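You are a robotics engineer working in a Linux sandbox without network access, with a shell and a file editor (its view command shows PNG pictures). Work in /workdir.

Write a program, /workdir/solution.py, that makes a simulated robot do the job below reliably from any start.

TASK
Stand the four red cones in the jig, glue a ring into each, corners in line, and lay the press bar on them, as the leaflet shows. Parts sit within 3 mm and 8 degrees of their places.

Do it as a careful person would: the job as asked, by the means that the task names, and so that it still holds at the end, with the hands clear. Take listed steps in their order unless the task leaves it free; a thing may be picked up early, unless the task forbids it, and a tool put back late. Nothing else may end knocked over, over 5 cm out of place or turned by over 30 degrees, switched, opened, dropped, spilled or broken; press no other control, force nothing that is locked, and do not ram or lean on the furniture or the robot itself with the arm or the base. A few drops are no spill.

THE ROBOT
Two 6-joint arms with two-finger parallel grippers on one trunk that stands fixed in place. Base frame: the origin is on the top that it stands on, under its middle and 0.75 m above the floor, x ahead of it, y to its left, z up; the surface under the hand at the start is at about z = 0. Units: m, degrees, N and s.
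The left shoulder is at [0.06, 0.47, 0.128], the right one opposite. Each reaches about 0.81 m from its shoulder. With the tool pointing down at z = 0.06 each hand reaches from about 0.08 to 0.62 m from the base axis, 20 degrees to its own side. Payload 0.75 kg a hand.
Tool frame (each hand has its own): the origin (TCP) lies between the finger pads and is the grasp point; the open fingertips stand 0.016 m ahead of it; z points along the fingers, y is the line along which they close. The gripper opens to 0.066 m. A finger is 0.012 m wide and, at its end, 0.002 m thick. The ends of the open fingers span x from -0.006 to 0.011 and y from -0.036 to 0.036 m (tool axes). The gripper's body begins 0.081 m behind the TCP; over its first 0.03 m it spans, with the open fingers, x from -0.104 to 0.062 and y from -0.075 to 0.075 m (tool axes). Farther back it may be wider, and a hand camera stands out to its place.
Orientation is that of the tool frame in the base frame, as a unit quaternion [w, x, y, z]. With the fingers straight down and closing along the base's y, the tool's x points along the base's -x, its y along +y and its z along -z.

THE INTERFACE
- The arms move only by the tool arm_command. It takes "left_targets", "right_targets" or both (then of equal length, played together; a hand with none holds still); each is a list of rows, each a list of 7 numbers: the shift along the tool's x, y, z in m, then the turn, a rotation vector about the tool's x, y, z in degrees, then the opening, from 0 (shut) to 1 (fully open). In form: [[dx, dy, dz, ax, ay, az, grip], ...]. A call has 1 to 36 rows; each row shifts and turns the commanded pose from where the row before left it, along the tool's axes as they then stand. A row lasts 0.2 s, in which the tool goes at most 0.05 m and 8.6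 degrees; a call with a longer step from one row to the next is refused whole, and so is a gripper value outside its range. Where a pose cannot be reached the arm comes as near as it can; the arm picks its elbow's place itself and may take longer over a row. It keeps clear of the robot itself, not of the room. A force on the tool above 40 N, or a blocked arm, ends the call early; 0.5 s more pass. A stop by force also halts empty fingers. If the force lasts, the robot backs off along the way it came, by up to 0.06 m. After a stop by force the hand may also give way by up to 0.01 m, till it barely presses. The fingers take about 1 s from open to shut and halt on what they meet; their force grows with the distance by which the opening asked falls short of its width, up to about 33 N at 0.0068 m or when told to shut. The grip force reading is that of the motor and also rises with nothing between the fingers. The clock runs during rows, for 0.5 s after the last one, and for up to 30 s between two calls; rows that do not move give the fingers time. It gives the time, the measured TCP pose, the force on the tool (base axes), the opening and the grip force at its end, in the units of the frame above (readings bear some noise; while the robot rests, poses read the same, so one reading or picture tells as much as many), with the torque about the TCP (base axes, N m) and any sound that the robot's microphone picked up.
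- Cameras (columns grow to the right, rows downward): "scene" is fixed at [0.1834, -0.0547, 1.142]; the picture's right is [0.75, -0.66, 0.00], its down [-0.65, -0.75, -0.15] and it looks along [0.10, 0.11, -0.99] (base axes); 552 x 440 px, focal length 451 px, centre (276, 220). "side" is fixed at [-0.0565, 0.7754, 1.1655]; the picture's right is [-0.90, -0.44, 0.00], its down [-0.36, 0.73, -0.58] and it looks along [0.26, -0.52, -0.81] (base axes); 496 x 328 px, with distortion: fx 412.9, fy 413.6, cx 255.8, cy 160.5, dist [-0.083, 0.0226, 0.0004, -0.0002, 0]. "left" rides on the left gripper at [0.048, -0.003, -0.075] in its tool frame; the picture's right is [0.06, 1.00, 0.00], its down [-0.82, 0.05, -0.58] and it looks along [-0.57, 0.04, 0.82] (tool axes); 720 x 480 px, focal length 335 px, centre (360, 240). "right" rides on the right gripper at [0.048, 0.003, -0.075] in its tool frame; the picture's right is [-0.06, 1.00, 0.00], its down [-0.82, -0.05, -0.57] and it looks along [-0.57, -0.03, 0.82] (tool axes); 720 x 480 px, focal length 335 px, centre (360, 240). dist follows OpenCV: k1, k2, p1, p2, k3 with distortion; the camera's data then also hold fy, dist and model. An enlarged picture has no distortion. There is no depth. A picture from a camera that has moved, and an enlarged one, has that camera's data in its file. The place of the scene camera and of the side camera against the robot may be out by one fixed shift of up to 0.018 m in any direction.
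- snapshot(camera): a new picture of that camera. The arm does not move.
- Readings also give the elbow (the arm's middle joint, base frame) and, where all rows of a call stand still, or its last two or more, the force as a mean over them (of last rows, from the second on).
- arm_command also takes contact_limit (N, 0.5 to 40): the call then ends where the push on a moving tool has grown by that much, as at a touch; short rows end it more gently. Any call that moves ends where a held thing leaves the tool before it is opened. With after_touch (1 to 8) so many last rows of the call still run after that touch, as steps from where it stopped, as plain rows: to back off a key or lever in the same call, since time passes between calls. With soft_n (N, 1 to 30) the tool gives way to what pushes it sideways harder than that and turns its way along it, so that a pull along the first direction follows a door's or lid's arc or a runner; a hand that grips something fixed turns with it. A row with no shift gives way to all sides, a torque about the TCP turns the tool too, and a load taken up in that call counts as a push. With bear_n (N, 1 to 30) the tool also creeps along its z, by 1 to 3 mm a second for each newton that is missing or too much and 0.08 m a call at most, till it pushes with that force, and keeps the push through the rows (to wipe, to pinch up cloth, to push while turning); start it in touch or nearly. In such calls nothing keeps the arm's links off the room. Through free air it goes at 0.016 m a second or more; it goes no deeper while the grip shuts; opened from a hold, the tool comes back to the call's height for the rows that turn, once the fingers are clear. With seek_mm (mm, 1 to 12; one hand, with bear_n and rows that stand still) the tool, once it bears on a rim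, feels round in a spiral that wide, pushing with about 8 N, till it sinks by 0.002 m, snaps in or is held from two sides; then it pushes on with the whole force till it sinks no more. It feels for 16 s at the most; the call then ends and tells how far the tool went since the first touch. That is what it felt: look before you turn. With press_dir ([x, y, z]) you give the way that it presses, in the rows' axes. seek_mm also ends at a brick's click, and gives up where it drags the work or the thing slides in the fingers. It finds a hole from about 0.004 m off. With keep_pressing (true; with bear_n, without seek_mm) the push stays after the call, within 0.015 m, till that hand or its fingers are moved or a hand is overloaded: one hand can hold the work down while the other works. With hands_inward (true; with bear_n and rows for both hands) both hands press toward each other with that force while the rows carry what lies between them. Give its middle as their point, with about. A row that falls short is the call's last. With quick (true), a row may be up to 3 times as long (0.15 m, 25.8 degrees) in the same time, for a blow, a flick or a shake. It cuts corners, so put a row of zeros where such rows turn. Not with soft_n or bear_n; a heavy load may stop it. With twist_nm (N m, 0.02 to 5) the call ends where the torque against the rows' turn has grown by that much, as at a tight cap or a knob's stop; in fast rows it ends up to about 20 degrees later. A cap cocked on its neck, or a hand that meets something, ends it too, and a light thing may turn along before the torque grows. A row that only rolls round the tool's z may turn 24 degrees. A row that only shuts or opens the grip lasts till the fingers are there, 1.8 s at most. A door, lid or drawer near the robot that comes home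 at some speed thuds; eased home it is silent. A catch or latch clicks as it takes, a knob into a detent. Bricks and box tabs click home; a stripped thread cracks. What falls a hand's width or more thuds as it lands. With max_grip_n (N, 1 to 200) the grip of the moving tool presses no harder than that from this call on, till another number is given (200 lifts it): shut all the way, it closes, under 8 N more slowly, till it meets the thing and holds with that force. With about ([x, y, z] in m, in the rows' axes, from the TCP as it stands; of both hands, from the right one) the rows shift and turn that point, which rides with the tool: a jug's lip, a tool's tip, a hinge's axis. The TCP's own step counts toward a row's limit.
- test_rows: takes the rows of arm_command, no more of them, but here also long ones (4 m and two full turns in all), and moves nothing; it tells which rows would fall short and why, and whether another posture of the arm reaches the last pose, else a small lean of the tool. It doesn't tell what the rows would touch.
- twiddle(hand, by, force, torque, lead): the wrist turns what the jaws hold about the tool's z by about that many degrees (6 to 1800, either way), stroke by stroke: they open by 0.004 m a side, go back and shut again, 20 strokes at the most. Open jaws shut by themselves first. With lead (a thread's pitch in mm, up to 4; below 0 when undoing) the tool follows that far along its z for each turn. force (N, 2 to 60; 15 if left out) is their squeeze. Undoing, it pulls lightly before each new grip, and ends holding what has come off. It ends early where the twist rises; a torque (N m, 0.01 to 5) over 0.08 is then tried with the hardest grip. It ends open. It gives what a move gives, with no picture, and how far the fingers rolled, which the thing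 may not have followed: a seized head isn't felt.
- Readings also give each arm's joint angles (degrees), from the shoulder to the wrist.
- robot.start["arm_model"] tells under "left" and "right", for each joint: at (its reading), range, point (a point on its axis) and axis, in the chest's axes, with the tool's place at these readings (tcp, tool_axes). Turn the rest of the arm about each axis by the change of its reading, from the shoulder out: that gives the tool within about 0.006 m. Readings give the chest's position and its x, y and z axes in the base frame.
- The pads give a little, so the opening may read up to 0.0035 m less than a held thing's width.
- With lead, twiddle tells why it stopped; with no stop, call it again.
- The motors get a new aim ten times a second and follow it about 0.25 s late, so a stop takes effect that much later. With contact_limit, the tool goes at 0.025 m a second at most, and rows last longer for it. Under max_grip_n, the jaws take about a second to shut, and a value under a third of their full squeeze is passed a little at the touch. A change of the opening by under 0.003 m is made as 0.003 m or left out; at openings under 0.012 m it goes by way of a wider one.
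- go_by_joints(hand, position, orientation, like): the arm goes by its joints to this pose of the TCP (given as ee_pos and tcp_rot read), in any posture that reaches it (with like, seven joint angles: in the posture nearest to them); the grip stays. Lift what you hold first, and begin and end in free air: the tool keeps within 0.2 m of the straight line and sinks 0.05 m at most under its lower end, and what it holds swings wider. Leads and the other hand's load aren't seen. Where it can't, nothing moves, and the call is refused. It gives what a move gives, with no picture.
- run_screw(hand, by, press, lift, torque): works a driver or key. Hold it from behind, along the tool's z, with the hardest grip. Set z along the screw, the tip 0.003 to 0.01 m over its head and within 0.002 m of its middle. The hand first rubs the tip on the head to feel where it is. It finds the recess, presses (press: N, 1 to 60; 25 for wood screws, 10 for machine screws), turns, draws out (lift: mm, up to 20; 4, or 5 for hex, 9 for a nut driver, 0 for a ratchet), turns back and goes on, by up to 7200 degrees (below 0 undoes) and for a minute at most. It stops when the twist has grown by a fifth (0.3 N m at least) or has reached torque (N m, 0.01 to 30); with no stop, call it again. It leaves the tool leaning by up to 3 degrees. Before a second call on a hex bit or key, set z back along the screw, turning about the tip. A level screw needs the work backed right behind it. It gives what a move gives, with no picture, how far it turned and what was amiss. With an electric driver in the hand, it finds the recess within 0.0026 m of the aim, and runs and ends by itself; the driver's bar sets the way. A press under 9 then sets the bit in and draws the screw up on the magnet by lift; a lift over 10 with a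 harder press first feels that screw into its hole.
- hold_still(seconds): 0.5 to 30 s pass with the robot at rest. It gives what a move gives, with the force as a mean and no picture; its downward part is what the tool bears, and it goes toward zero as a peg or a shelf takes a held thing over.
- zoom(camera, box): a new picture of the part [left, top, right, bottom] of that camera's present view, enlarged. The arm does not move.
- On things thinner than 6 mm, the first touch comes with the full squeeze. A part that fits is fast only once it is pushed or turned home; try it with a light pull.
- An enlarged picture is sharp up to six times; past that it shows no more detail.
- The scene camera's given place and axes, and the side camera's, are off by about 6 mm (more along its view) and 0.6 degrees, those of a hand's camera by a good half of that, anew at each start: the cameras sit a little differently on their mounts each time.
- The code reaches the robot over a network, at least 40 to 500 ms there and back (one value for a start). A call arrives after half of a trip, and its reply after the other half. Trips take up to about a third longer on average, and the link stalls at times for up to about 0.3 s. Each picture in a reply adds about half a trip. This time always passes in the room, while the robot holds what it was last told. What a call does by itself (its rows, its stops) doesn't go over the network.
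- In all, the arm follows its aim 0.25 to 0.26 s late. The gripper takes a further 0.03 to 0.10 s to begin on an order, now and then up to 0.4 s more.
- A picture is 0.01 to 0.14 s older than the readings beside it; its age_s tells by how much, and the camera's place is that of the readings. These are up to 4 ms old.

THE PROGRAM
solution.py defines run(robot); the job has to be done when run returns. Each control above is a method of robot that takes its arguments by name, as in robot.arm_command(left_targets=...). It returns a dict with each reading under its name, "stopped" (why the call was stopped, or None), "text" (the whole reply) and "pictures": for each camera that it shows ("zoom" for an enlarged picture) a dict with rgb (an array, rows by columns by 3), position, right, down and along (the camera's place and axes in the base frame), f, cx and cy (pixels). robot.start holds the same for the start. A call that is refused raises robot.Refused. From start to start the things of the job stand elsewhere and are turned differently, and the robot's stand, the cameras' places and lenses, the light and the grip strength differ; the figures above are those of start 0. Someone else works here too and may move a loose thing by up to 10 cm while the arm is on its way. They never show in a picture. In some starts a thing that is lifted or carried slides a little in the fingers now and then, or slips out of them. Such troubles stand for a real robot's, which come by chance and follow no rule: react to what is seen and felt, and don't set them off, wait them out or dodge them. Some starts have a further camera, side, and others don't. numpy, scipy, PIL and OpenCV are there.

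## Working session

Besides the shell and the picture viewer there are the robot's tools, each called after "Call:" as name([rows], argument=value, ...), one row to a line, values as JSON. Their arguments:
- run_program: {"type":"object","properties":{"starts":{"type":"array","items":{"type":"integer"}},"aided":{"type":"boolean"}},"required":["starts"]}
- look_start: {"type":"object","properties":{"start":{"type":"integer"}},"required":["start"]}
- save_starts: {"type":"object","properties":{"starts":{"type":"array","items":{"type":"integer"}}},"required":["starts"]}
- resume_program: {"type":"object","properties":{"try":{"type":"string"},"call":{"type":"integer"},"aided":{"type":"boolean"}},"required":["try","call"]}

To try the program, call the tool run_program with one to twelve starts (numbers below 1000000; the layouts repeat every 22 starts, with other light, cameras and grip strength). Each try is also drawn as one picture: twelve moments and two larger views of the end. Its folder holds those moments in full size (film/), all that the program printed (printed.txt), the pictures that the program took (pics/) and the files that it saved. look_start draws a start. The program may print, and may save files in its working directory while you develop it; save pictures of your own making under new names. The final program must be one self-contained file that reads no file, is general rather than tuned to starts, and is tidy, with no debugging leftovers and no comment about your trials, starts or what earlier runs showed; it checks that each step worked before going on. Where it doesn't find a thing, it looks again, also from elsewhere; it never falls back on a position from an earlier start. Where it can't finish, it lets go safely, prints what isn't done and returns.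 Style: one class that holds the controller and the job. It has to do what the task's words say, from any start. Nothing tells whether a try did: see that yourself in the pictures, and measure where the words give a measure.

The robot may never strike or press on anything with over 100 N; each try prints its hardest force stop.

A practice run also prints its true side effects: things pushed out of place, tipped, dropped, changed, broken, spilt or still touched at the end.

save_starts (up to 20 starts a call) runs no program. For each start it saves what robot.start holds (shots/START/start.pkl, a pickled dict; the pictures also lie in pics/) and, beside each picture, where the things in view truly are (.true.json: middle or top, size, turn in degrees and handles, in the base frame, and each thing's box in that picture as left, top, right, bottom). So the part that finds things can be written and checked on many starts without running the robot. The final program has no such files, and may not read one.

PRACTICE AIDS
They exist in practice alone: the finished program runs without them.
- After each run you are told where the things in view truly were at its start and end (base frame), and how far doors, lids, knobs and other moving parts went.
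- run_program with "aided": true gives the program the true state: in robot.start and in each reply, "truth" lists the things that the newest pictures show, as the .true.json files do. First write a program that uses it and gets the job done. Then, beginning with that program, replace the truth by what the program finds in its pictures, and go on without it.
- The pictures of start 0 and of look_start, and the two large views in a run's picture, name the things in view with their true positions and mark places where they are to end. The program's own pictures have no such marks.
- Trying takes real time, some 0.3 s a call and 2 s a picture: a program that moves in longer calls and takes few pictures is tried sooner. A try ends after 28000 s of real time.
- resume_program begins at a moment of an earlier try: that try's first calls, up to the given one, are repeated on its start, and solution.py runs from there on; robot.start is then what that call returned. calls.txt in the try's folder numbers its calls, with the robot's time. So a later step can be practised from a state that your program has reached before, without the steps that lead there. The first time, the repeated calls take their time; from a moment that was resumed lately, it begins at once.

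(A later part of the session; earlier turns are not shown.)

```bash
cd /workdir && wc -l src/*.py && cat src/a_head.py src/b_geom.py
```

```text
   16 src/a_head.py
   82 src/b_geom.py
  176 src/c_models.py
  293 src/d_vision.py
  138 src/e_arm.py
  702 src/f_core.py
  562 src/g_job.py
 1969 total
"""Stand four cones in the jig, glue a ring into each and lay the press bar on them.

Every part is found by fitting the edges of a solid model to the pictures. The same fits
calibrate the arms, whose readings differ from where the hands truly are.
Lengths are in metres, angles in degrees; a twist is three degrees and three millimetres.
"""
import itertools
from collections import Counter
from functools import partial
from types import SimpleNamespace as Record

import cv2
import numpy as np
from scipy.spatial import ConvexHull, KDTree
from scipy.spatial.transform import Rotation

# ---------------------------------------------------------------- geometry

X, Y, Z = np.eye(3)
inv = np.linalg.inv
norm = np.linalg.norm


def turn(vector):
    """Rotation matrix of a rotation vector."""
    return Rotation.from_rotvec(np.asarray(vector, float), degrees=True).as_matrix()


def rotvec(matrix):
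    return Rotation.from_matrix(matrix[:3, :3]).as_rotvec(degrees=True)


def pose(position=(0, 0, 0), rotation=np.eye(3)):
    frame = np.eye(4)
    frame[:3, :3], frame[:3, 3] = rotation, position
    return frame


def spin(vector):
    return pose(rotation=turn(vector))


def carry(frame, points):
    return np.asarray(points) @ frame[:3, :3].T + frame[:3, 3]


def from_twist(twist):
    return pose(np.asarray(twist[3:]) / 1000, turn(twist[:3]))


def to_twist(frame):
    return np.r_[rotvec(frame), frame[:3, 3] * 1000]


def adjoint(frame):
    """Maps a small twist from the given frame into its parent."""
    rotation = frame[:3, :3]
    lever = np.cross(frame[:3, 3] * 1000 * np.pi / 180, rotation.T).T
    return np.block([[rotation, np.zeros((3, 3))], [lever, rotation]])


def spread(*sigmas):
    """Covariance of independent errors."""
    return np.diag(np.square(np.maximum(sigmas, 1e-3)))


def heading(vector):
    return np.degrees(np.arctan2(vector[1], vector[0]))


def angle_between(a, b):
    return np.degrees(np.arctan2(norm(np.cross(a, b)), np.dot(a, b)))


def wrap(angle, period=360.0):
    return (angle + period / 2) % period - period / 2


def tool_axes(yaw, pitch=0.0, roll=0.0):
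    """Fingers down, leant forward by pitch toward the heading yaw, then rolled."""
    return turn(yaw * Z) @ turn((180 - pitch) * Y) @ turn(roll * Z)


def raised(frame, height):
    return pose(height * Z) @ frame


def ramp(value, low, high):
    return np.clip((value - low) / (high - low), 0, 1)


def between(first, last, count):
    """So many poses along the straight way from the first to the last, which is among them."""
    shift, swing = last[:3, 3] - first[:3, 3], rotvec(inv(first) @ last)
    return [pose(first[:3, 3] + share * shift, first[:3, :3] @ turn(share * swing))
            for share in np.arange(1, count + 1) / count]
```

```bash
cd /workdir && cat src/c_models.py
```

```text
# ---------------------------------------------------------------- solid models (given in mm)

def circle(radius, z, count=24, y=0.0, phase=0.0, depth=None):
    angles = np.radians(phase + np.arange(count) * 360 / count)
    return np.c_[radius * np.cos(angles), y + (depth or radius) * np.sin(angles), np.full(count, z)]


def hexagon(radius, z, y=0.0):
    """Corners on the y axis, flats facing x."""
    return circle(radius, z, 6, y, 30)


def block(xs, ys, zs):
    return np.array([[x, y, z] for x in xs for y in ys for z in zs], float)


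def solid(colour, *points, marks=(), drawn=None, creases=True, hollow=False):
    """Convex hull of the points with its edges; marks are closed lines on its upper or lower face.

    drawn picks, by their two ends, the edges that are modelled well enough to be fitted.
    Without creases, only the outline and the marks are. A hollow solid is open at the top.
    """
    points = np.vstack(points)
    hull = ConvexHull(points)
    normals = hull.equations[:, :3]
    ends, sides = [], []
    for face, corners in enumerate(hull.simplices):
        for k, other in enumerate(hull.neighbors[face]):
            edge = points[np.delete(corners, k)]
            if other > face and normals[face] @ normals[other] < 0.99999:
                if drawn is None or drawn(edge):
                    ends.append(edge)
                    sides.append((normals[face], normals[other]))
    creased = [creases and a @ b < 0.8 for a, b in sides]
    for line in marks:
        ends += list(np.stack([line, np.roll(line, -1, 0)], 1))
        sides += [(Z, Z) if line[0, 2] > points[:, 2].min() else (-Z, -Z)] * len(line)
        creased += [True] * len(line)
    return Record(colour=colour, ends=np.reshape(ends, (-1, 2, 3)) / 1000,
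                  sides=np.reshape(sides, (-1, 2, 3)), creased=np.array(creased, bool),
                  planes=np.unique(hull.equations.round(6), axis=0) / [1, 1, 1, 1000],
                  corners=points / 1000, hollow=hollow)


SOCKET_Y = np.array([-0.15, -0.05, 0.05, 0.15])
SOCKET_TOP, PIN_Y, PIN_TOP = 0.0645, 0.212, 0.155
JIG = [solid("brown", block((-42, 42), (-235, 235), (0, 12)), drawn=lambda e: e[:, 2].min() > 1)]
JIG += [solid("blue", circle(33.6, 12, y=y), circle(29.1, 64.5, y=y),
              marks=[hexagon(21.6, 64.5, y)], drawn=lambda e: e[:, 2].max() > 13)
        for y in SOCKET_Y * 1000]
JIG += [solid("any", circle(5, 22, 16, y), circle(5, 153, 16, y), circle(4, 155, 16, y),
              drawn=lambda e: e[:, 2].max() > 23) for y in (-212, 212)]
JIG += [solid("any", circle(11, 12, y=y), circle(11, 22, y=y), drawn=lambda e: e[:, 2].max() > 13)
        for y in (-212, 212)]

# The cone's origin is the middle of its mouth, its tip on -z.
CONE = [solid("red", hexagon(41, 0), hexagon(2.3, -99), hollow=True)]

RING = [solid("cream", circle(15, 0), *(circle(radius, z, 6, phase=phase) for z in (14.5, 16)
                                        for radius, phase in ((29.8, 10), (32.6, 30), (29.8, 50))),
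              marks=[circle(13.6, 5.2, 16), circle(8, 3.5, 10), circle(8, 0, 10)],
              drawn=lambda e: e[:, 2].min() > 14, creases=False)]

BAR = [solid("steel", block((-13.8, 13.8), (-228, 228), (12, 24)),
             marks=[circle(6.4, 24, 16, y) for y in (-212, 212)]),
       solid("slate", *(block((x - 11, 11 - x), (y - 34.8, 34.8 - y), (24, 48 - z))
                        for x, y, z in {*itertools.permutations((0, 3.3, 3.3)),
                                        *itertools.permutations((1, 1, 3.3))}), creases=False)]
BAR += [solid("any", circle(27, 0, y=y), circle(27, 2, y=y), circle(10, 10, y=y),
              drawn=lambda e: False) for y in SOCKET_Y * 1000]

BOTTLE = [solid("any", circle(17, 0, depth=11.5), circle(17, 50, depth=11.5), circle(6.8, 63),
                drawn=lambda e: e[:, 2].max() < 1 or np.ptp(e[:, 2]) > 1),
          solid("yellow", circle(7.4, 63, 16), circle(7.4, 72, 16), circle(3.4, 75.4, 16)),
          solid("yellow", circle(3.4, 75.4, 12), circle(0.7, 108, 12))]
NOZZLE = pose((0, 0, 0.108))
HOLES = np.array([[0, -PIN_Y, 0.012], [0, PIN_Y, 0.012]])
CLOSE_UPS = {"bottle": [NOZZLE[:3, 3]], "bar": HOLES}


# What stands round the work: the robot's own pole and bases, and, from the jig, the bench's walls.
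FLOOR = [solid("any", block((-300, 1000), (-1200, 1200), (-100, 0)))]
POLE = [solid("any", circle(24, 0, 12), circle(24, 1100, 12))]
FOOT = [solid("any", circle(55, 0, 12), circle(55, 40, 12))]
BASE = [solid("any", circle(radius, 0, 12), circle(radius, top, 12))
        for radius, top in ((100, 22), (62, 165))]
# An arm refuses to bring its hand, by its own readings, into this room round its base.
NO_ENTRY = [solid("any", circle(radius, 0), circle(radius, top))
            for radius, top in ((122, 73), (65, 205))]
WALLS = [solid("any", block((-700, 600), (-800, -625), (-100, 1000))),
         solid("any", block((430, 600), (-800, 1200), (-100, 1000)))]
LEAFLET = [solid("any", block((225, 430), (-310, 310), [0]), block((345, 430), (-310, 310), [250]))]


def edge_balls(parts):
    """Small balls along a model's outline, to stand for it while it is carried."""
    points = []
    for part in parts:
        for corner, other in itertools.combinations(part.corners[::1 + len(part.corners) // 14], 2):
            points += list(np.linspace(corner, other, 2 + int(norm(other - corner) / 0.02)))
    points = np.array(points)
    outermost = np.argsort(-norm(points - points.mean(0), axis=1))
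    _, first = np.unique((points[outermost] / 0.02).round(), axis=0, return_index=True)
    return np.c_[points[outermost][first], np.full(len(first), 0.001)]


def tumbles(rolls, patches):
    """Poses of a thing whose axis may point anywhere, from its coloured patches on that axis."""
    return [spin(yaw * Z) @ spin(tilt * Y) @ spin(roll * Z) @ pose(-patch * Z)
            for tilt, roll, patch in itertools.product(range(0, 181, 30), rolls, patches)
            for yaw in np.linspace(0, 360, round(1 + 11 * np.sin(np.radians(tilt))), endpoint=False)]


def kind(parts, count, patch, headings, rest=np.eye(4), tumbled=(), usual=0.75, least=30,
         rough=0.004, vague=(0,) * 6):
    """A sort of thing, which shows as a patch of a colour, a radius and a height.

    rest is its usual pose from the spot on the bench under that patch, to be tried at the headings;
    tumbled are the poses to try after a fall. usual is the share of its edges that a good fit finds;
    a view must show at least so many points of them. rough is the share by which its distance,
    judged by its size, may be out, and vague a twist of it that the scene camera can't tell.
    """
    balls = edge_balls(parts)
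    return Record(parts=parts, count=count, colour=patch[0], radius=patch[1], height=patch[2],
                  headings=sorted(headings, key=abs), rest=rest, tumbled=tumbled, usual=usual,
                  least=least, rough=rough, vague=vague, balls=balls,
                  span=1.2 * norm(carry(rest, balls[:, :3]), axis=1).max())


KINDS = {
    "jig": kind(JIG, 1, ("blue", 0.03, 0.05), [0], pose(0.05 * Y), usual=0.7),
    "cone": kind(CONE, 4, ("red", 0.03, 0.03), range(-180, 180, 24),
                 pose((0.027, 0, 0.0336), turn(71.3 * Y)), tumbles((0, 30), [-0.03])),
    "bar": kind(BAR, 1, ("slate", 0.014, 0.045), range(-90, 90, 10), usual=0.7,
                tumbled=[spin(yaw * Z) @ pose(-0.04 * Z) for yaw in range(-90, 90, 10)],
                vague=(0, 15, 0, -6.3, 0, 0)),
    "ring": kind(RING, 4, ("cream", 0.028, 0.015), (0, 20, 40), tumbled=tumbles((0, 30), [0.01]),
                 least=20, rough=0.015),
    "bottle": kind(BOTTLE, 1, ("yellow", 0.009, 0.055), (45, 90, 135, 180), usual=0.65,
                   tumbled=tumbles((0, 90), (0.025, 0.075)), least=10, rough=0.06),
}


def label_of(name):
    return name.split()[0]


def kind_of(name):
    return KINDS[label_of(name)]


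def names_of(label):
    count = KINDS[label].count
    return [label] if count == 1 else [f"{label} {k + 1}" for k in range(count)]


def mirrored(width, colour, points, **options):
    """A pair of finger solids at an opening, in the tool frame."""
    points = np.array(points, float) + [0, width * 500, 0]
    return [solid(colour, points * [1, side, 1], **options) for side in (-1, 1)]


def fingertips(width):
    """The outline of the fingers' ends."""
    points = [[8.9, 0, 16], [-1.1, 0, 16], [8.9, 1.5, 16], [-1.1, 1.5, 16],
              [-10.6, 0, -45], [-10.6, 20, -45], [18.6, 0, -30], [18.6, 20, -30]]
    return mirrored(width, "dark", points, drawn=lambda e: e[:, 2].max() > 0, creases=False)


def finger_shadow(width):
    """A little more than the fingers cover in their camera's picture."""
    return mirrored(width, "dark", np.vstack([block((-2.3, 10), (-1, 2.5), [17]),
                                              block((-13, 21), (-1, 21), [-30]),
                                              block((-17, 29), (-1, 21), [-62])]))
```

```bash
cd /workdir && cat src/e_arm.py
```

```text
# ---------------------------------------------------------------- the arms

SIDE = {"left": 1, "right": -1}
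SHOULDER = {hand: np.array([0.0603, 0.47 * side, 0.128]) for hand, side in SIDE.items()}
AXES = np.array([Z, Y, Y, Z, Y, Z])
LINKS = np.array([[0, 0, 0], [0.06, 0, 0.3], [0, 0, 0], [0, 0, 0.3], [0, 0, 0], [0, 0, 0.1998]])
LOWEST = np.array([-170, -100, 20, -170, 10, -168])
HIGHEST = np.array([170, 67, 170, 170, 122, 168])
PLAY = np.array([0.28, 0.52, 0.32, 0.1, 0.08, 0.24])
FULL_OPENING = 0.066
CAMERA_MOUNT = {"left": pose((0.048, -0.003, -0.0743), turn((-28.09, -26.47, 83.63))),
                "right": pose((0.048, 0.003, -0.0743), turn((-26.9, -28.55, 90.22)))}

# Balls that cover the arm, as x, y, z and radius in mm.
UPPER_ARM = np.array([[0, 0, z, 42] for z in (120, 180, 240, 300)] + [[60, 0, 300, 45]]) / 1000
FOREARM = np.array([[0, 0, z, 40] for z in (50, 100, 150, 200, 250, 300)]) / 1000
RAIL = ((14, 10, -96, 16), (9, 34, -96, 16), (4, 58, -96, 16), (11, 69, -87, 7))
GRIPPER = np.array([[x * a, y * b, z, radius] for x, y, z, radius in RAIL for a in (-1, 1) for b in (-1, 1)]
                   + [[0, 0, z, 36] for z in (-125, -160)] + [[52, 0, -90, 16]]
                   + [[x, y, -120, 25] for x in (-55, -85) for y in (-14, 14)]) / 1000
FINGER = np.array([[3.5 + side * x, y, z, radius] for side in (-1, 1) for x, y, z, radius in
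                   ((3, 1.5, 14, 2), (4, 2.5, 6, 3.5), (5.5, 3.5, -4, 5), (7, 5.5, -17, 7),
                    (8.5, 8, -33, 10), (11, 10, -50, 12), (14, 11, -67, 14))]) / 1000


def other_hand(hand):
    return "left" if hand == "right" else "right"


def joint_signs(hand):
    """The left arm's readings are mirrored."""
    return np.where(AXES[:, 2] > 0, -SIDE[hand], 1)


def chain(hand, joints):
    """The frame of each joint, turned, and last the tool's; joints may be a whole path."""
    joints = np.asarray(joints, float)
    turns = np.tile(np.eye(4), joints.shape + (1, 1))
    rotations = turn((joints[..., None] * AXES).reshape(-1, 3))
    turns[..., :3, :3] = rotations.reshape(joints.shape + (3, 3))
    frames, frame = [], pose(SHOULDER[hand])
    for k, link in enumerate(LINKS):
        frames.append(frame @ turns[..., k, :, :])
        frame = frames[-1] @ pose(link)
    return frames + [frame]


def solve_arm(hand, tool):
    """Joint angles for a tool pose, with elbow up and wrist bent forward; None out of reach."""
    wrist = tool[:3, 3] - LINKS[5, 2] * tool[:3, 2] - SHOULDER[hand]
    upper, fore, distance = norm(LINKS[1]), LINKS[3, 2], norm(wrist)
    if not 0.03 < distance < upper + fore:
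        return None
    opening = np.arccos((upper ** 2 + distance ** 2 - fore ** 2) / (2 * upper * distance))
    bend = np.arccos((distance ** 2 - upper ** 2 - fore ** 2) / (2 * upper * fore))
    crook = angle_between(LINKS[1], Z)
    arm = [heading(wrist), angle_between(wrist, Z) - np.degrees(opening) - crook,
           np.degrees(bend) + crook]
    rest = (turn(arm[0] * Z) @ turn((arm[1] + arm[2]) * Y)).T @ tool[:3, :3]
    twist, pitch = heading(rest[:, 2]), angle_between(rest[:, 2], Z)
    roll = heading((turn(twist * Z) @ turn(pitch * Y)).T @ rest[:, 0])
    return np.array(arm + [twist, pitch, roll])


def steered(hand, postures, points):
    """The postures with shoulder and elbow turned so that the tool comes to the points."""
    postures = postures.copy()
    for _ in range(5):
        frames = chain(hand, postures)
        tips = frames[-1][:, :3, 3]
        levers = np.stack([np.cross(frame[:, :3, :3] @ axis, tips - frame[:, :3, 3])
                           for frame, axis in zip(frames, AXES[:3])], 1)
        steps = inv(levers @ levers.transpose(0, 2, 1) + 0.001 * np.eye(3)) @ levers @ (points - tips)[..., None]
        postures[:, :3] += np.degrees(steps[..., 0]).clip(-25, 25)
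    return postures.clip(LOWEST + 2, HIGHEST - 2)


def arches(hand, start, goal, tracks):
    """Sets of five postures between two others, which lead the tool along tracks, lifted more or less."""
    postures, points = [], []
    for track, steep, *lifts in itertools.product(tracks, (False, True), *[(0, 0.04, 0.09, 0.15)] * 2):
        gone = np.r_[0, np.cumsum(norm(np.diff(track, axis=0), axis=1))]
        shares = np.array([0.05, 0.28, 0.5, 0.72, 0.95] if steep else [0.14, 0.32, 0.5, 0.68, 0.86])
        marks = gone[-1] * (np.r_[0, shares[1:-1], 1] if steep else shares)
        postures.append(start + shares[:, None] * (goal - start))
        points.append(np.transpose([np.interp(marks, gone, values) for values in track.T])
                      + np.interp(shares, (0.35, 0.65), lifts)[:, None] * Z)
    return steered(hand, np.vstack(postures), np.vstack(points)).reshape(-1, 5, 6)


def leeway(joints):
    """Degrees left to the nearest joint limit."""
    return np.minimum(joints - LOWEST, HIGHEST - joints).min()


def finger_balls(width):
    ball = FINGER + [0, width / 2, 0, 0]
    return np.vstack([ball, ball * [1, -1, 1, 1]])


def placed_balls(frames, balls):
    """The balls in the base frame, for each of the frames."""
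    centres = np.einsum("...ij,kj->...ki", frames[..., :3, :3], balls[:, :3])
    radii = np.broadcast_to(balls[:, 3:], centres.shape[:-1] + (1,))
    return np.concatenate([centres + frames[..., None, :3, 3], radii], -1)


def gap_to_model(parts, place, balls):
    """A lower bound of each ball's distance from a model."""
    local = carry(inv(place), balls[..., :3])
    gaps = np.full(local.shape[:-1], 0.06)
    for part in parts:
        low, high = part.corners.min(0) - 0.1, part.corners.max(0) + 0.1
        near = ((local > low) & (local < high)).all(-1)
        outside = (local[near] @ part.planes[:, :3].T + part.planes[:, 3]).max(1)
        gaps[near] = np.minimum(gaps[near], outside - balls[near][:, 3])
    return gaps


def efforts(hand, path):
    """How many rows each step of a path takes at a brisk pace."""
    tools = chain(hand, path)[-1]
    cosines = (np.einsum("nij,nij->n", tools[:-1, :3, :3], tools[1:, :3, :3]) - 1) / 2
    return np.max([norm(np.diff(tools[:, :3, 3], axis=0), axis=1) / 0.034,
                   np.degrees(np.arccos(cosines.clip(-1, 1))) / 6.2,
                   abs(np.diff(path, axis=0)).max(1) / 8], axis=0)


def paced(hand, path, speed):
    """The path cut into rows, gently sped up and slowed down; speed 1 is a brisk pace."""
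    effort = np.r_[0, np.cumsum(efforts(hand, path) / speed + 1e-6)]
    for count in itertools.count(1):
        steps = np.minimum(1, np.minimum(np.arange(1, count + 1), np.arange(count, 0, -1)) / 3)
        if steps.sum() >= effort[-1]:
            marks = np.cumsum(steps) / steps.sum() * effort[-1]
            return np.stack([np.interp(marks, effort, angles) for angles in path.T], 1)
```

```bash
cd /workdir && sed -n 1,360p src/f_core.py
```

```text
# ---------------------------------------------------------------- the controller

JOINT_DOUBT = spread(0.5, 0.6, 0.6, 1.8, 1.6, 3.2)
SLACK = spread(0.5, 0.5, 0.5, 1.8, 1.8, 1.8)
FIT_NOISE = spread(0.2, 0.2, 0.2, 0.3, 0.3, 0.3)
ON_BENCH = spread(0.2, 0.2, 14, 14, 14, 0.3)
TUMBLING = spread(13, 13, 13, 11, 11, 11)
IN_HAND = spread(7, 7, 7, 5, 5, 5)
CREEP = spread(0.3, 0.3, 0.3, 0.2, 0.2, 0.2)
MARGIN = 0.022
STAND_OFF = 0.075
WITHDRAWAL = 0.055
PARKED = np.array([0.0, -22, 82, 0, 112, 0])
LOOKOUTS = np.array([(0.3, -0.3, 0), (0.3, 0.3, 0), (0.15, -0.15, 0), (0.15, 0.15, 0), (0.45, -0.1, 0),
                     (0.4, -0.52, 0), (0.4, 0.52, 0)])
SEAT_HEIGHT = {"cone": 0.1165, "ring": 0.1005, "bar": 0.1165}
RING_BITE = 0.007
RING_ORDER = (3, 2, 1, 0)
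OPEN_TIME = 52  # seconds within which a ring must follow its glue
MOST_STEPS = 36


def seats_of(label, socket):
    """The poses on the jig, all as good as each other, in which a part is to end."""
    y, turns = (0, (0, 180)) if label == "bar" else (SOCKET_Y[socket], range(0, 360, 60))
    return [pose((0, y, SEAT_HEIGHT[label]), turn(yaw * Z)) for yaw in turns]


def glue_spot(socket, direction):
    """The middle of a cone's seat in a flat or a corner, on the jig."""
    radius = 0.0286 if direction % 60 == 0 else 0.0318
    return carry(seats_of("cone", socket)[0] @ spin(direction * Z), [radius, 0, -0.0044])


def levelled(label, place):
    """The pose nearest to a place in which a thing rests on the bench in its usual way."""
    rest = KINDS[label].rest
    spot = max((place @ spin(yaw * Z) @ inv(rest) for yaw in range(0, 360, 60)),
               key=lambda frame: frame[2, 2].round(6))
    return pose(spot[:3, 3] * [1, 1, 0], turn(heading(spot[:, 0]) * Z)) @ rest


def is_at_rest(label, place):
    level = levelled(label, place)
    sides = [angle_between(place[:3, 0], turn(yaw * level[:3, 2]) @ level[:3, 0]) for yaw in range(0, 360, 60)]
    return min(sides) < 12 and angle_between(place[:3, 2], level[:3, 2]) < 6 and abs(place - level)[2, 3] < 0.005


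def lowest_point(parts, place):
    return min(carry(place, part.corners)[:, 2].min() for part in parts)


def pinch(height, yaw, slant, pad, roll=0):
    """The tool's pose on a thing, with a point (x, z) of the pads at a height on its axis."""
    return pose((0, 0, height), tool_axes(yaw, slant, roll)) @ pose((-pad[0], 0, -pad[1]))


def ring_pinch(slant):
    """Across two flats, with just the fingers' ends below the rim."""
    lean = np.radians(abs(slant))
    return pinch(0.016, 30, slant, (0.0045, 0.016 - (RING_BITE - 0.0045 * np.sin(lean)) / np.cos(lean)))


def landings(label, grasp):
    """The best ways, with their costs, to hold a thing over the bench in order to let it go.

    Where the hand can't hold it as it rests, it leans or hangs a little above, to right itself.
    """
    sort, ways = KINDS[label], []
    for lean in GRIPS[label].leans:
        tools = [sort.rest @ spin(yaw * Z) @ grasp @ spin(lean * Y) for yaw in range(0, 360, 60)]
        tool = min(tools, key=lambda tool: tool[2, 2].round(6))
        tool = raised(tool, -lowest_point(sort.parts, tool @ inv(grasp)))
        body, slant = placed_balls(tool, GRIPPER), angle_between(tool[:3, 2], -Z)
        drop = max(0, 0.003 - (body[:, 2] - body[:, 3]).min(), -lowest_point(fingertips(FULL_OPENING), tool))
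        if slant < 82 and drop < (0.003 if label == "bottle" else 0.04):
            ways.append((40 * abs(lean) + 30000 * drop + 60 * max(0, slant - 70), raised(tool, drop) @ inv(grasp)))
    return sorted(ways, key=lambda way: way[0])[:3]


# How each kind is handled: the grasps and the turns about its axis that give others, both with a
# cost; the grip's opening, width and force; the pace at which it is carried; the heights above
# its seat at which it arrives and is let go; the leans from which it falls back to rest.
HEXAGONAL = [(0, yaw) for yaw in range(0, 360, 60)]
GRIPS = {
    "cone": Record(grasps=[(abs(slant - 65) / 2 + roll / 6, pinch(-0.0325, 0, slant, (pad, 0.004), roll))
                           for slant in (58, 71, 85, 100) for roll, pad in ((0, -0.0045), (180, 0.0135))],
                   turns=HEXAGONAL, opening=FULL_OPENING, widths=(0.042, 0.063), force=15, pace=0.8,
                   hover=0.075, release=0.005, leans=range(-45, 46, 15)),
    "bottle": Record(grasps=[(4 * abs(68 - slant) + cost, pinch(0.043, 0, slant, (0.004, pad)))
                             for slant in (52, 60, 68, 74) for cost, pad in ((0, 0.004), (400, 0.0095))],
                     turns=[(60 * abs(np.sin(2 * yaw)) + 50 * abs(np.sin(yaw)), np.degrees(yaw))
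                            for yaw in np.radians(range(0, 360, 15))],
                     opening=FULL_OPENING, widths=(0.0165, 0.04), force=19, pace=1.25, leans=(-10, -5, 0, 5, 10, -90, 90)),
    "ring": Record(grasps=[(abs(slant - 8) / 2, ring_pinch(slant)) for slant in (-28, -15, 0, 15, 30, 42)],
                   turns=HEXAGONAL, opening=FULL_OPENING, widths=(0.052, 0.061), force=12, pace=1.1,
                   hover=0.045, release=RING_BITE + 0.003, leans=range(-90, 91, 10)),
    "bar": Record(grasps=[(abs(slant - 15), pinch(0.037, 90, slant, (0.0045, 0.009)))
                          for slant in (0, 8, 16, 28)],
                  turns=[(0, 0), (0, 180)], opening=0.036, widths=(0.014, 0.023), force=200, pace=0.7,
                  hover=0.06, release=0.001, leans=(-8, 0, 8)),
}

# The further grasps, and what else differs, for a thing that has fallen and may lie anyhow.
# A bottle that can't be stood up from where it lies is first laid down elsewhere.
AFTER_A_FALL = {
    "cone": [dict(grasps=[(cost, pinch(height, 0, slant, (0.0045, 0.005))) for slant in range(60, 301, 15)
                          for cost, height in ((30, -0.042), (120, -0.06))], widths=(0.025, 0.063))],
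    "bottle": [dict(grasps=[(cost, pinch(height, 0, slant, (0.004, pad)))
                            for slant in range(-168, 181, 12) for cost, height, pad in spots],
                    opening=opening, widths=(0.009, 0.04), **changes)
               for opening, spots, changes in (
                   (0.05, [(20, 0.043, 0.009), (100, 0.025, 0.009), (400, 0.035, 0.013)], {}),
                   (0.03, [(0, 0.069, 0.011)], {}),
                   (0.023, [(0, 0.069, 0.011), (100, 0.069, 0.0132)],
                    dict(turns=[(0, yaw) for yaw in np.arange(0, 360, 7.5)])))],
    "ring": [dict(grasps=[(cost, pinch(0.0153, 30, slant, (0.0045, 0.016 - bite)))
                          for slant in range(-165, 181, 15) for cost, bite in ((30, 0.006), (300, 0.002), (600, -0.003))
                          if bite > 0 or 45 < abs(slant) < 135])],
    "bar": [dict(grasps=[(30 + abs(slant), pinch(0.037, 90, slant, (0.0045, 0.009))) for slant in (-30, -15, 45)])],
}


def stray_grip(label, attempt):
    """How to take a thing that lies amiss: in any way in which it can then be set down."""
    changes = AFTER_A_FALL[label][attempt % len(AFTER_A_FALL[label])]
    grip = Record(**{**vars(GRIPS[label]), **changes})
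    grasps = grip.grasps + GRIPS[label].grasps * (label != "bottle")
    grip.grasps = [(cost + way[0], grasp) for cost, grasp in grasps for way in landings(label, grasp)[:1]]
    return grip


class Assembly:
    """The robot's belief about the bench, its moves and the job.

    The belief is a Kalman filter over a tree of frames: hands, cameras and things, each placed
    in its parent. A step that goes wrong raises RuntimeError and is tried again after a new look.
    """

    def __init__(self, robot):
        self.robot = robot
        self.nodes, self.arms, self.slots = {}, {}, {}
        self.seated, self.homes, self.last_seen = {}, {}, {}
        self.handled, self.away = set(), set()
        self.fresh_until, self.last_let_go, self.unglued = [0.0] * 4, 0.0, []
        self.calibrated, self.upset, self.tries = False, False, Counter()
        self.doubt = np.zeros((0, 0))
        self.random = np.random.default_rng(0)
        pictures = robot.start["pictures"]
        self.white = {camera: white_of(pictures[camera]) for camera in ("scene", *SIDE)}
        self.lenses = {camera: lens_of(pictures[camera]) for camera in self.white}
        self.set_node("scene camera", None, camera_pose(pictures["scene"]),
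                      spread(0.7, 0.7, 0.6, 11, 11, 12))
        for hand in SIDE:
            self.arms[hand] = Record(offsets=np.zeros(6), grip=1.0, opening=FULL_OPENING, load=None,
                                     sag=np.zeros(6), way_out=[], shunned=[], adrift=False)
            self.set_doubt(hand + " joints", JOINT_DOUBT)
            self.set_node(hand, None, np.eye(4), SLACK)
            self.set_node(hand + " camera", hand, CAMERA_MOUNT[hand],
                          spread(0.3, 0.3, 0.3, 2.7, 2.7, 2.7))
        self.take_readings(robot.start)
        for hand in SIDE:
            self.restart_command(hand)

    # ------------------------------------------------------------ belief

    def set_doubt(self, name, doubt):
        if name not in self.slots:
            self.slots[name] = slice(len(self.doubt), len(self.doubt) + 6)
            self.doubt = np.pad(self.doubt, (0, 6))
        slot = self.slots[name]
        self.doubt[slot], self.doubt[:, slot] = 0, 0
        self.doubt[slot, slot] = doubt

    def add_doubt(self, name, doubt):
        self.doubt[self.slots[name], self.slots[name]] += doubt

    def set_node(self, name, parent, local, doubt, wander=IN_HAND):
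        """wander is how far the thing may have strayed when it isn't seen where it should be."""
        self.nodes[name] = Record(parent=parent, local=local, wander=wander)
        self.set_doubt(name, doubt)

    def forget(self, name):
        """A thing isn't where it was believed to be."""
        self.last_seen[label_of(name)] = self.place(name)[:3, 3]
        del self.nodes[name]

    def things(self, sort=None):
        return [name for name in self.nodes if label_of(name) in ([sort] if sort else KINDS)]

    def loose(self, sort=None):
        return [name for name in self.things(sort) if self.nodes[name].parent is None and name != "jig"]

    def joints(self, hand):
        return self.arms[hand].reading + self.arms[hand].offsets

    def place(self, name):
        """A frame's pose in the base frame."""
        if name is None:
            return np.eye(4)
        node = self.nodes[name]
        above = chain(name, self.joints(name))[-1] if name in SIDE else self.place(node.parent)
        return above @ node.local

    def seen_from(self, origin, name):
        return inv(self.place(origin)) @ self.place(name)

    def slopes(self, name, origin=None):
        """Derivative, by the filter's state, of a frame's twist against another frame."""
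        slopes = np.zeros((6, len(self.doubt)))
        if name in SIDE:
            back = inv(self.place(name))
            slopes[:, self.slots[name + " joints"]] = np.transpose(
                [adjoint(back @ frame)[:, :3] @ axis
                 for frame, axis in zip(chain(name, self.joints(name)), AXES)])
        elif self.nodes[name].parent:
            slopes = adjoint(inv(self.nodes[name].local)) @ self.slopes(self.nodes[name].parent)
        slopes[:, self.slots[name]] += np.eye(6)
        if origin:
            slopes -= adjoint(self.seen_from(name, origin)) @ self.slopes(origin)
        return slopes

    def doubt_between(self, origin, name):
        slopes = self.slopes(name, origin)
        return slopes @ self.doubt @ slopes.T + FIT_NOISE

    def hand_over(self, name, parent, doubt, wander=IN_HAND):
        """From now on the thing rides with another frame."""
        change = np.eye(len(self.doubt))
        change[self.slots[name]] = self.slopes(name, parent)
        self.doubt = change @ self.doubt @ change.T
        self.nodes[name] = Record(parent=parent, local=self.seen_from(parent, name), wander=wander)
        self.add_doubt(name, doubt)

    def weigh(self, camera, name, fit):
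        """The change of state that a fit calls for, the doubt it removes and how odd it is."""
        noise = FIT_NOISE * (max(0, 0.8 - fit.share) / 0.06) ** 2
        if name not in SIDE:
            depth = np.r_[0, 0, 0, 1000 * kind_of(name).rough * inv(fit.relative)[:3, 3]]
            noise += np.outer(depth, depth)
            if camera == "scene camera":
                noise += np.outer(kind_of(name).vague, kind_of(name).vague)
        slopes, prior = self.slopes(name, camera), inv(self.doubt_between(camera, name) + noise)
        miss = to_twist(inv(self.seen_from(camera, name)) @ fit.relative)
        left = inv(fit.information + prior)
        twist = left @ (fit.information @ miss + fit.pull)
        gain = self.doubt @ slopes.T @ prior
        return gain @ twist, gain @ (inv(prior) - left) @ gain.T, twist @ prior @ twist

    def absorb(self, camera, name, fit, wanted=True):
        """Takes a fit into the belief, unless it is too odd to be true; tells which.

        The odd fit of a wanted thing means that it has strayed or, on the jig, that the hand has.
        """
        change, removed, oddness = self.weigh(camera, name, fit)
        if oddness > 22:
            hand = self.nodes[camera].parent
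            if name == "jig" or name in self.seated.values():
                if hand and oddness < 150:
                    self.add_doubt(hand, 4 * SLACK)
            elif wanted:
                self.add_doubt(name, 4 * self.nodes[name].wander)
            change, removed, oddness = self.weigh(camera, name, fit)
            if oddness > 45:
                return False
        self.doubt -= (removed + removed.T) / 2
        for other, node in self.nodes.items():
            node.local = node.local @ from_twist(change[self.slots[other]])
        for hand, arm in self.arms.items():
            arm.offsets = arm.offsets + change[self.slots[hand + " joints"]]
        return True

    def fade_slack(self, hand, degrees):
        """What the joint offsets don't explain holds only near the posture where it was seen."""
        kept, slot = np.exp(-degrees / 150), self.slots[hand]
        self.nodes[hand].local = from_twist(kept * to_twist(self.nodes[hand].local))
        self.doubt[slot] *= kept
        self.doubt[:, slot] *= kept
        self.add_doubt(hand, (1 - kept ** 2) * SLACK)

    # ------------------------------------------------------------ looking

    def view_of(self, camera, picture):
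        view = make_view(picture, self.white[camera], self.place(camera + " camera"))
        view.source, view.camera = camera, camera + " camera"
        balls = np.vstack([self.arm_balls(hand) for hand in SIDE if hand != camera])
        view.balls = np.c_[carry(inv(view.frame), balls[:, :3]), balls[:, 3] + 0.004]
        return view

    def snapshot(self, camera):
        return self.view_of(camera, self.robot.snapshot(camera=camera)["pictures"][camera])

    def zoom(self, camera, points):
        """An enlarged picture that shows the points."""
        lens = Record(frame=self.place(camera + " camera"), **self.lenses[camera])
        pixels, size = pixel_of(lens, points), lens.size
        half = np.clip((np.ptp(pixels, axis=0) / size).max() * 1.25, 1 / 4, 1) * size / 2
        middle = np.clip((pixels.min(0) + pixels.max(0)) / 2, half, size - half)
        box = [int(round(edge)) for edge in (*(middle - half), *(middle + half))]
        return self.view_of(camera, self.robot.zoom(camera=camera, box=box)["pictures"]["zoom"])

    def blockers(self, view, name):
        """What may hide a thing in a view, with its pose relative to the camera."""
        models = [(kind_of(other).parts, self.seen_from(view.camera, other))
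                  for other in self.things() if other != name]
        if view.source in SIDE:
            models.append((finger_shadow(self.arms[view.source].width),
                           self.seen_from(view.camera, view.source)))
        return models

    def observe(self, view, name, wanted=False):
        """Corrects the belief by a thing's edges. None if they are out of sight, False if amiss.

        A wanted thing is also searched for farther from where it should be.
        """
        sort, blockers = kind_of(name), self.blockers(view, name)
        guess, doubt = self.seen_from(view.camera, name), self.doubt_between(view.camera, name)
        if (visible_edges(view, sort.parts, guess, blockers).colours != "any").sum() < sort.least:
            return None
        fit = fit_model(view, sort.parts, guess, 2 * doubt, blockers, sort.usual + 0.13, 6)
        if fit.share < sort.usual + 0.05 and (wanted or name == "jig"):
            doubt = 6 * doubt + (name != "jig") * self.nodes[name].wander
            wider = fit_model(view, sort.parts, guess, doubt, blockers, sort.usual + 0.05, 10)
            if wider.share > fit.share + 0.08 and wider.count > fit.count:
                fit = wider
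        if fit.share < (0.72 if wanted else 0.85) * sort.usual or fit.count < 0.7 * sort.least:
            return False
        return self.absorb(view.camera, name, fit, wanted)

    def sees(self, hand, name, *others):
        """Whether a new picture of the hand's camera shows the thing; the others are used if it shows them."""
        view = self.snapshot(hand)
        for other in others:
            self.observe(view, other)
        return bool(self.observe(view, name, True))

    def look_closely(self, camera, point, span, *names):
        """Uses what an enlarged picture round a point shows of the things; gives that picture."""
        view = self.zoom(camera, point + block(*[(-span, span)] * 2, [0]))
        for name in names:
            self.observe(view, name)
        return view

    def models(self):
        """The solids that are known to stand about, each with its pose."""
        return [(kind_of(name).parts, self.place(name)) for name in self.things()] + self.stands()

    def is_free(self, view, spot):
        """Whether no known thing, and no part of the robot, lies on the line of sight to a spot."""
        return not (behind_balls(view, carry(inv(view.frame), [spot]))[0] or any(
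            hidden(part, carry(inv(place), [spot]), carry(inv(place), view.frame[:3, 3]))[0]
            for parts, place in self.models() for part in parts))

    def room_round(self, balls, hollows=True):
        """Each ball's distance from the bench and from the known solids, hollow or not."""
        return np.min([gap_to_model(parts, place, balls) for parts, place in self.models() + [(FLOOR, pose())]
                       if hollows or not parts[0].hollow], axis=0)

    def missing(self, *labels):
        return [name for label in labels for name in names_of(label) if name not in self.nodes]
```

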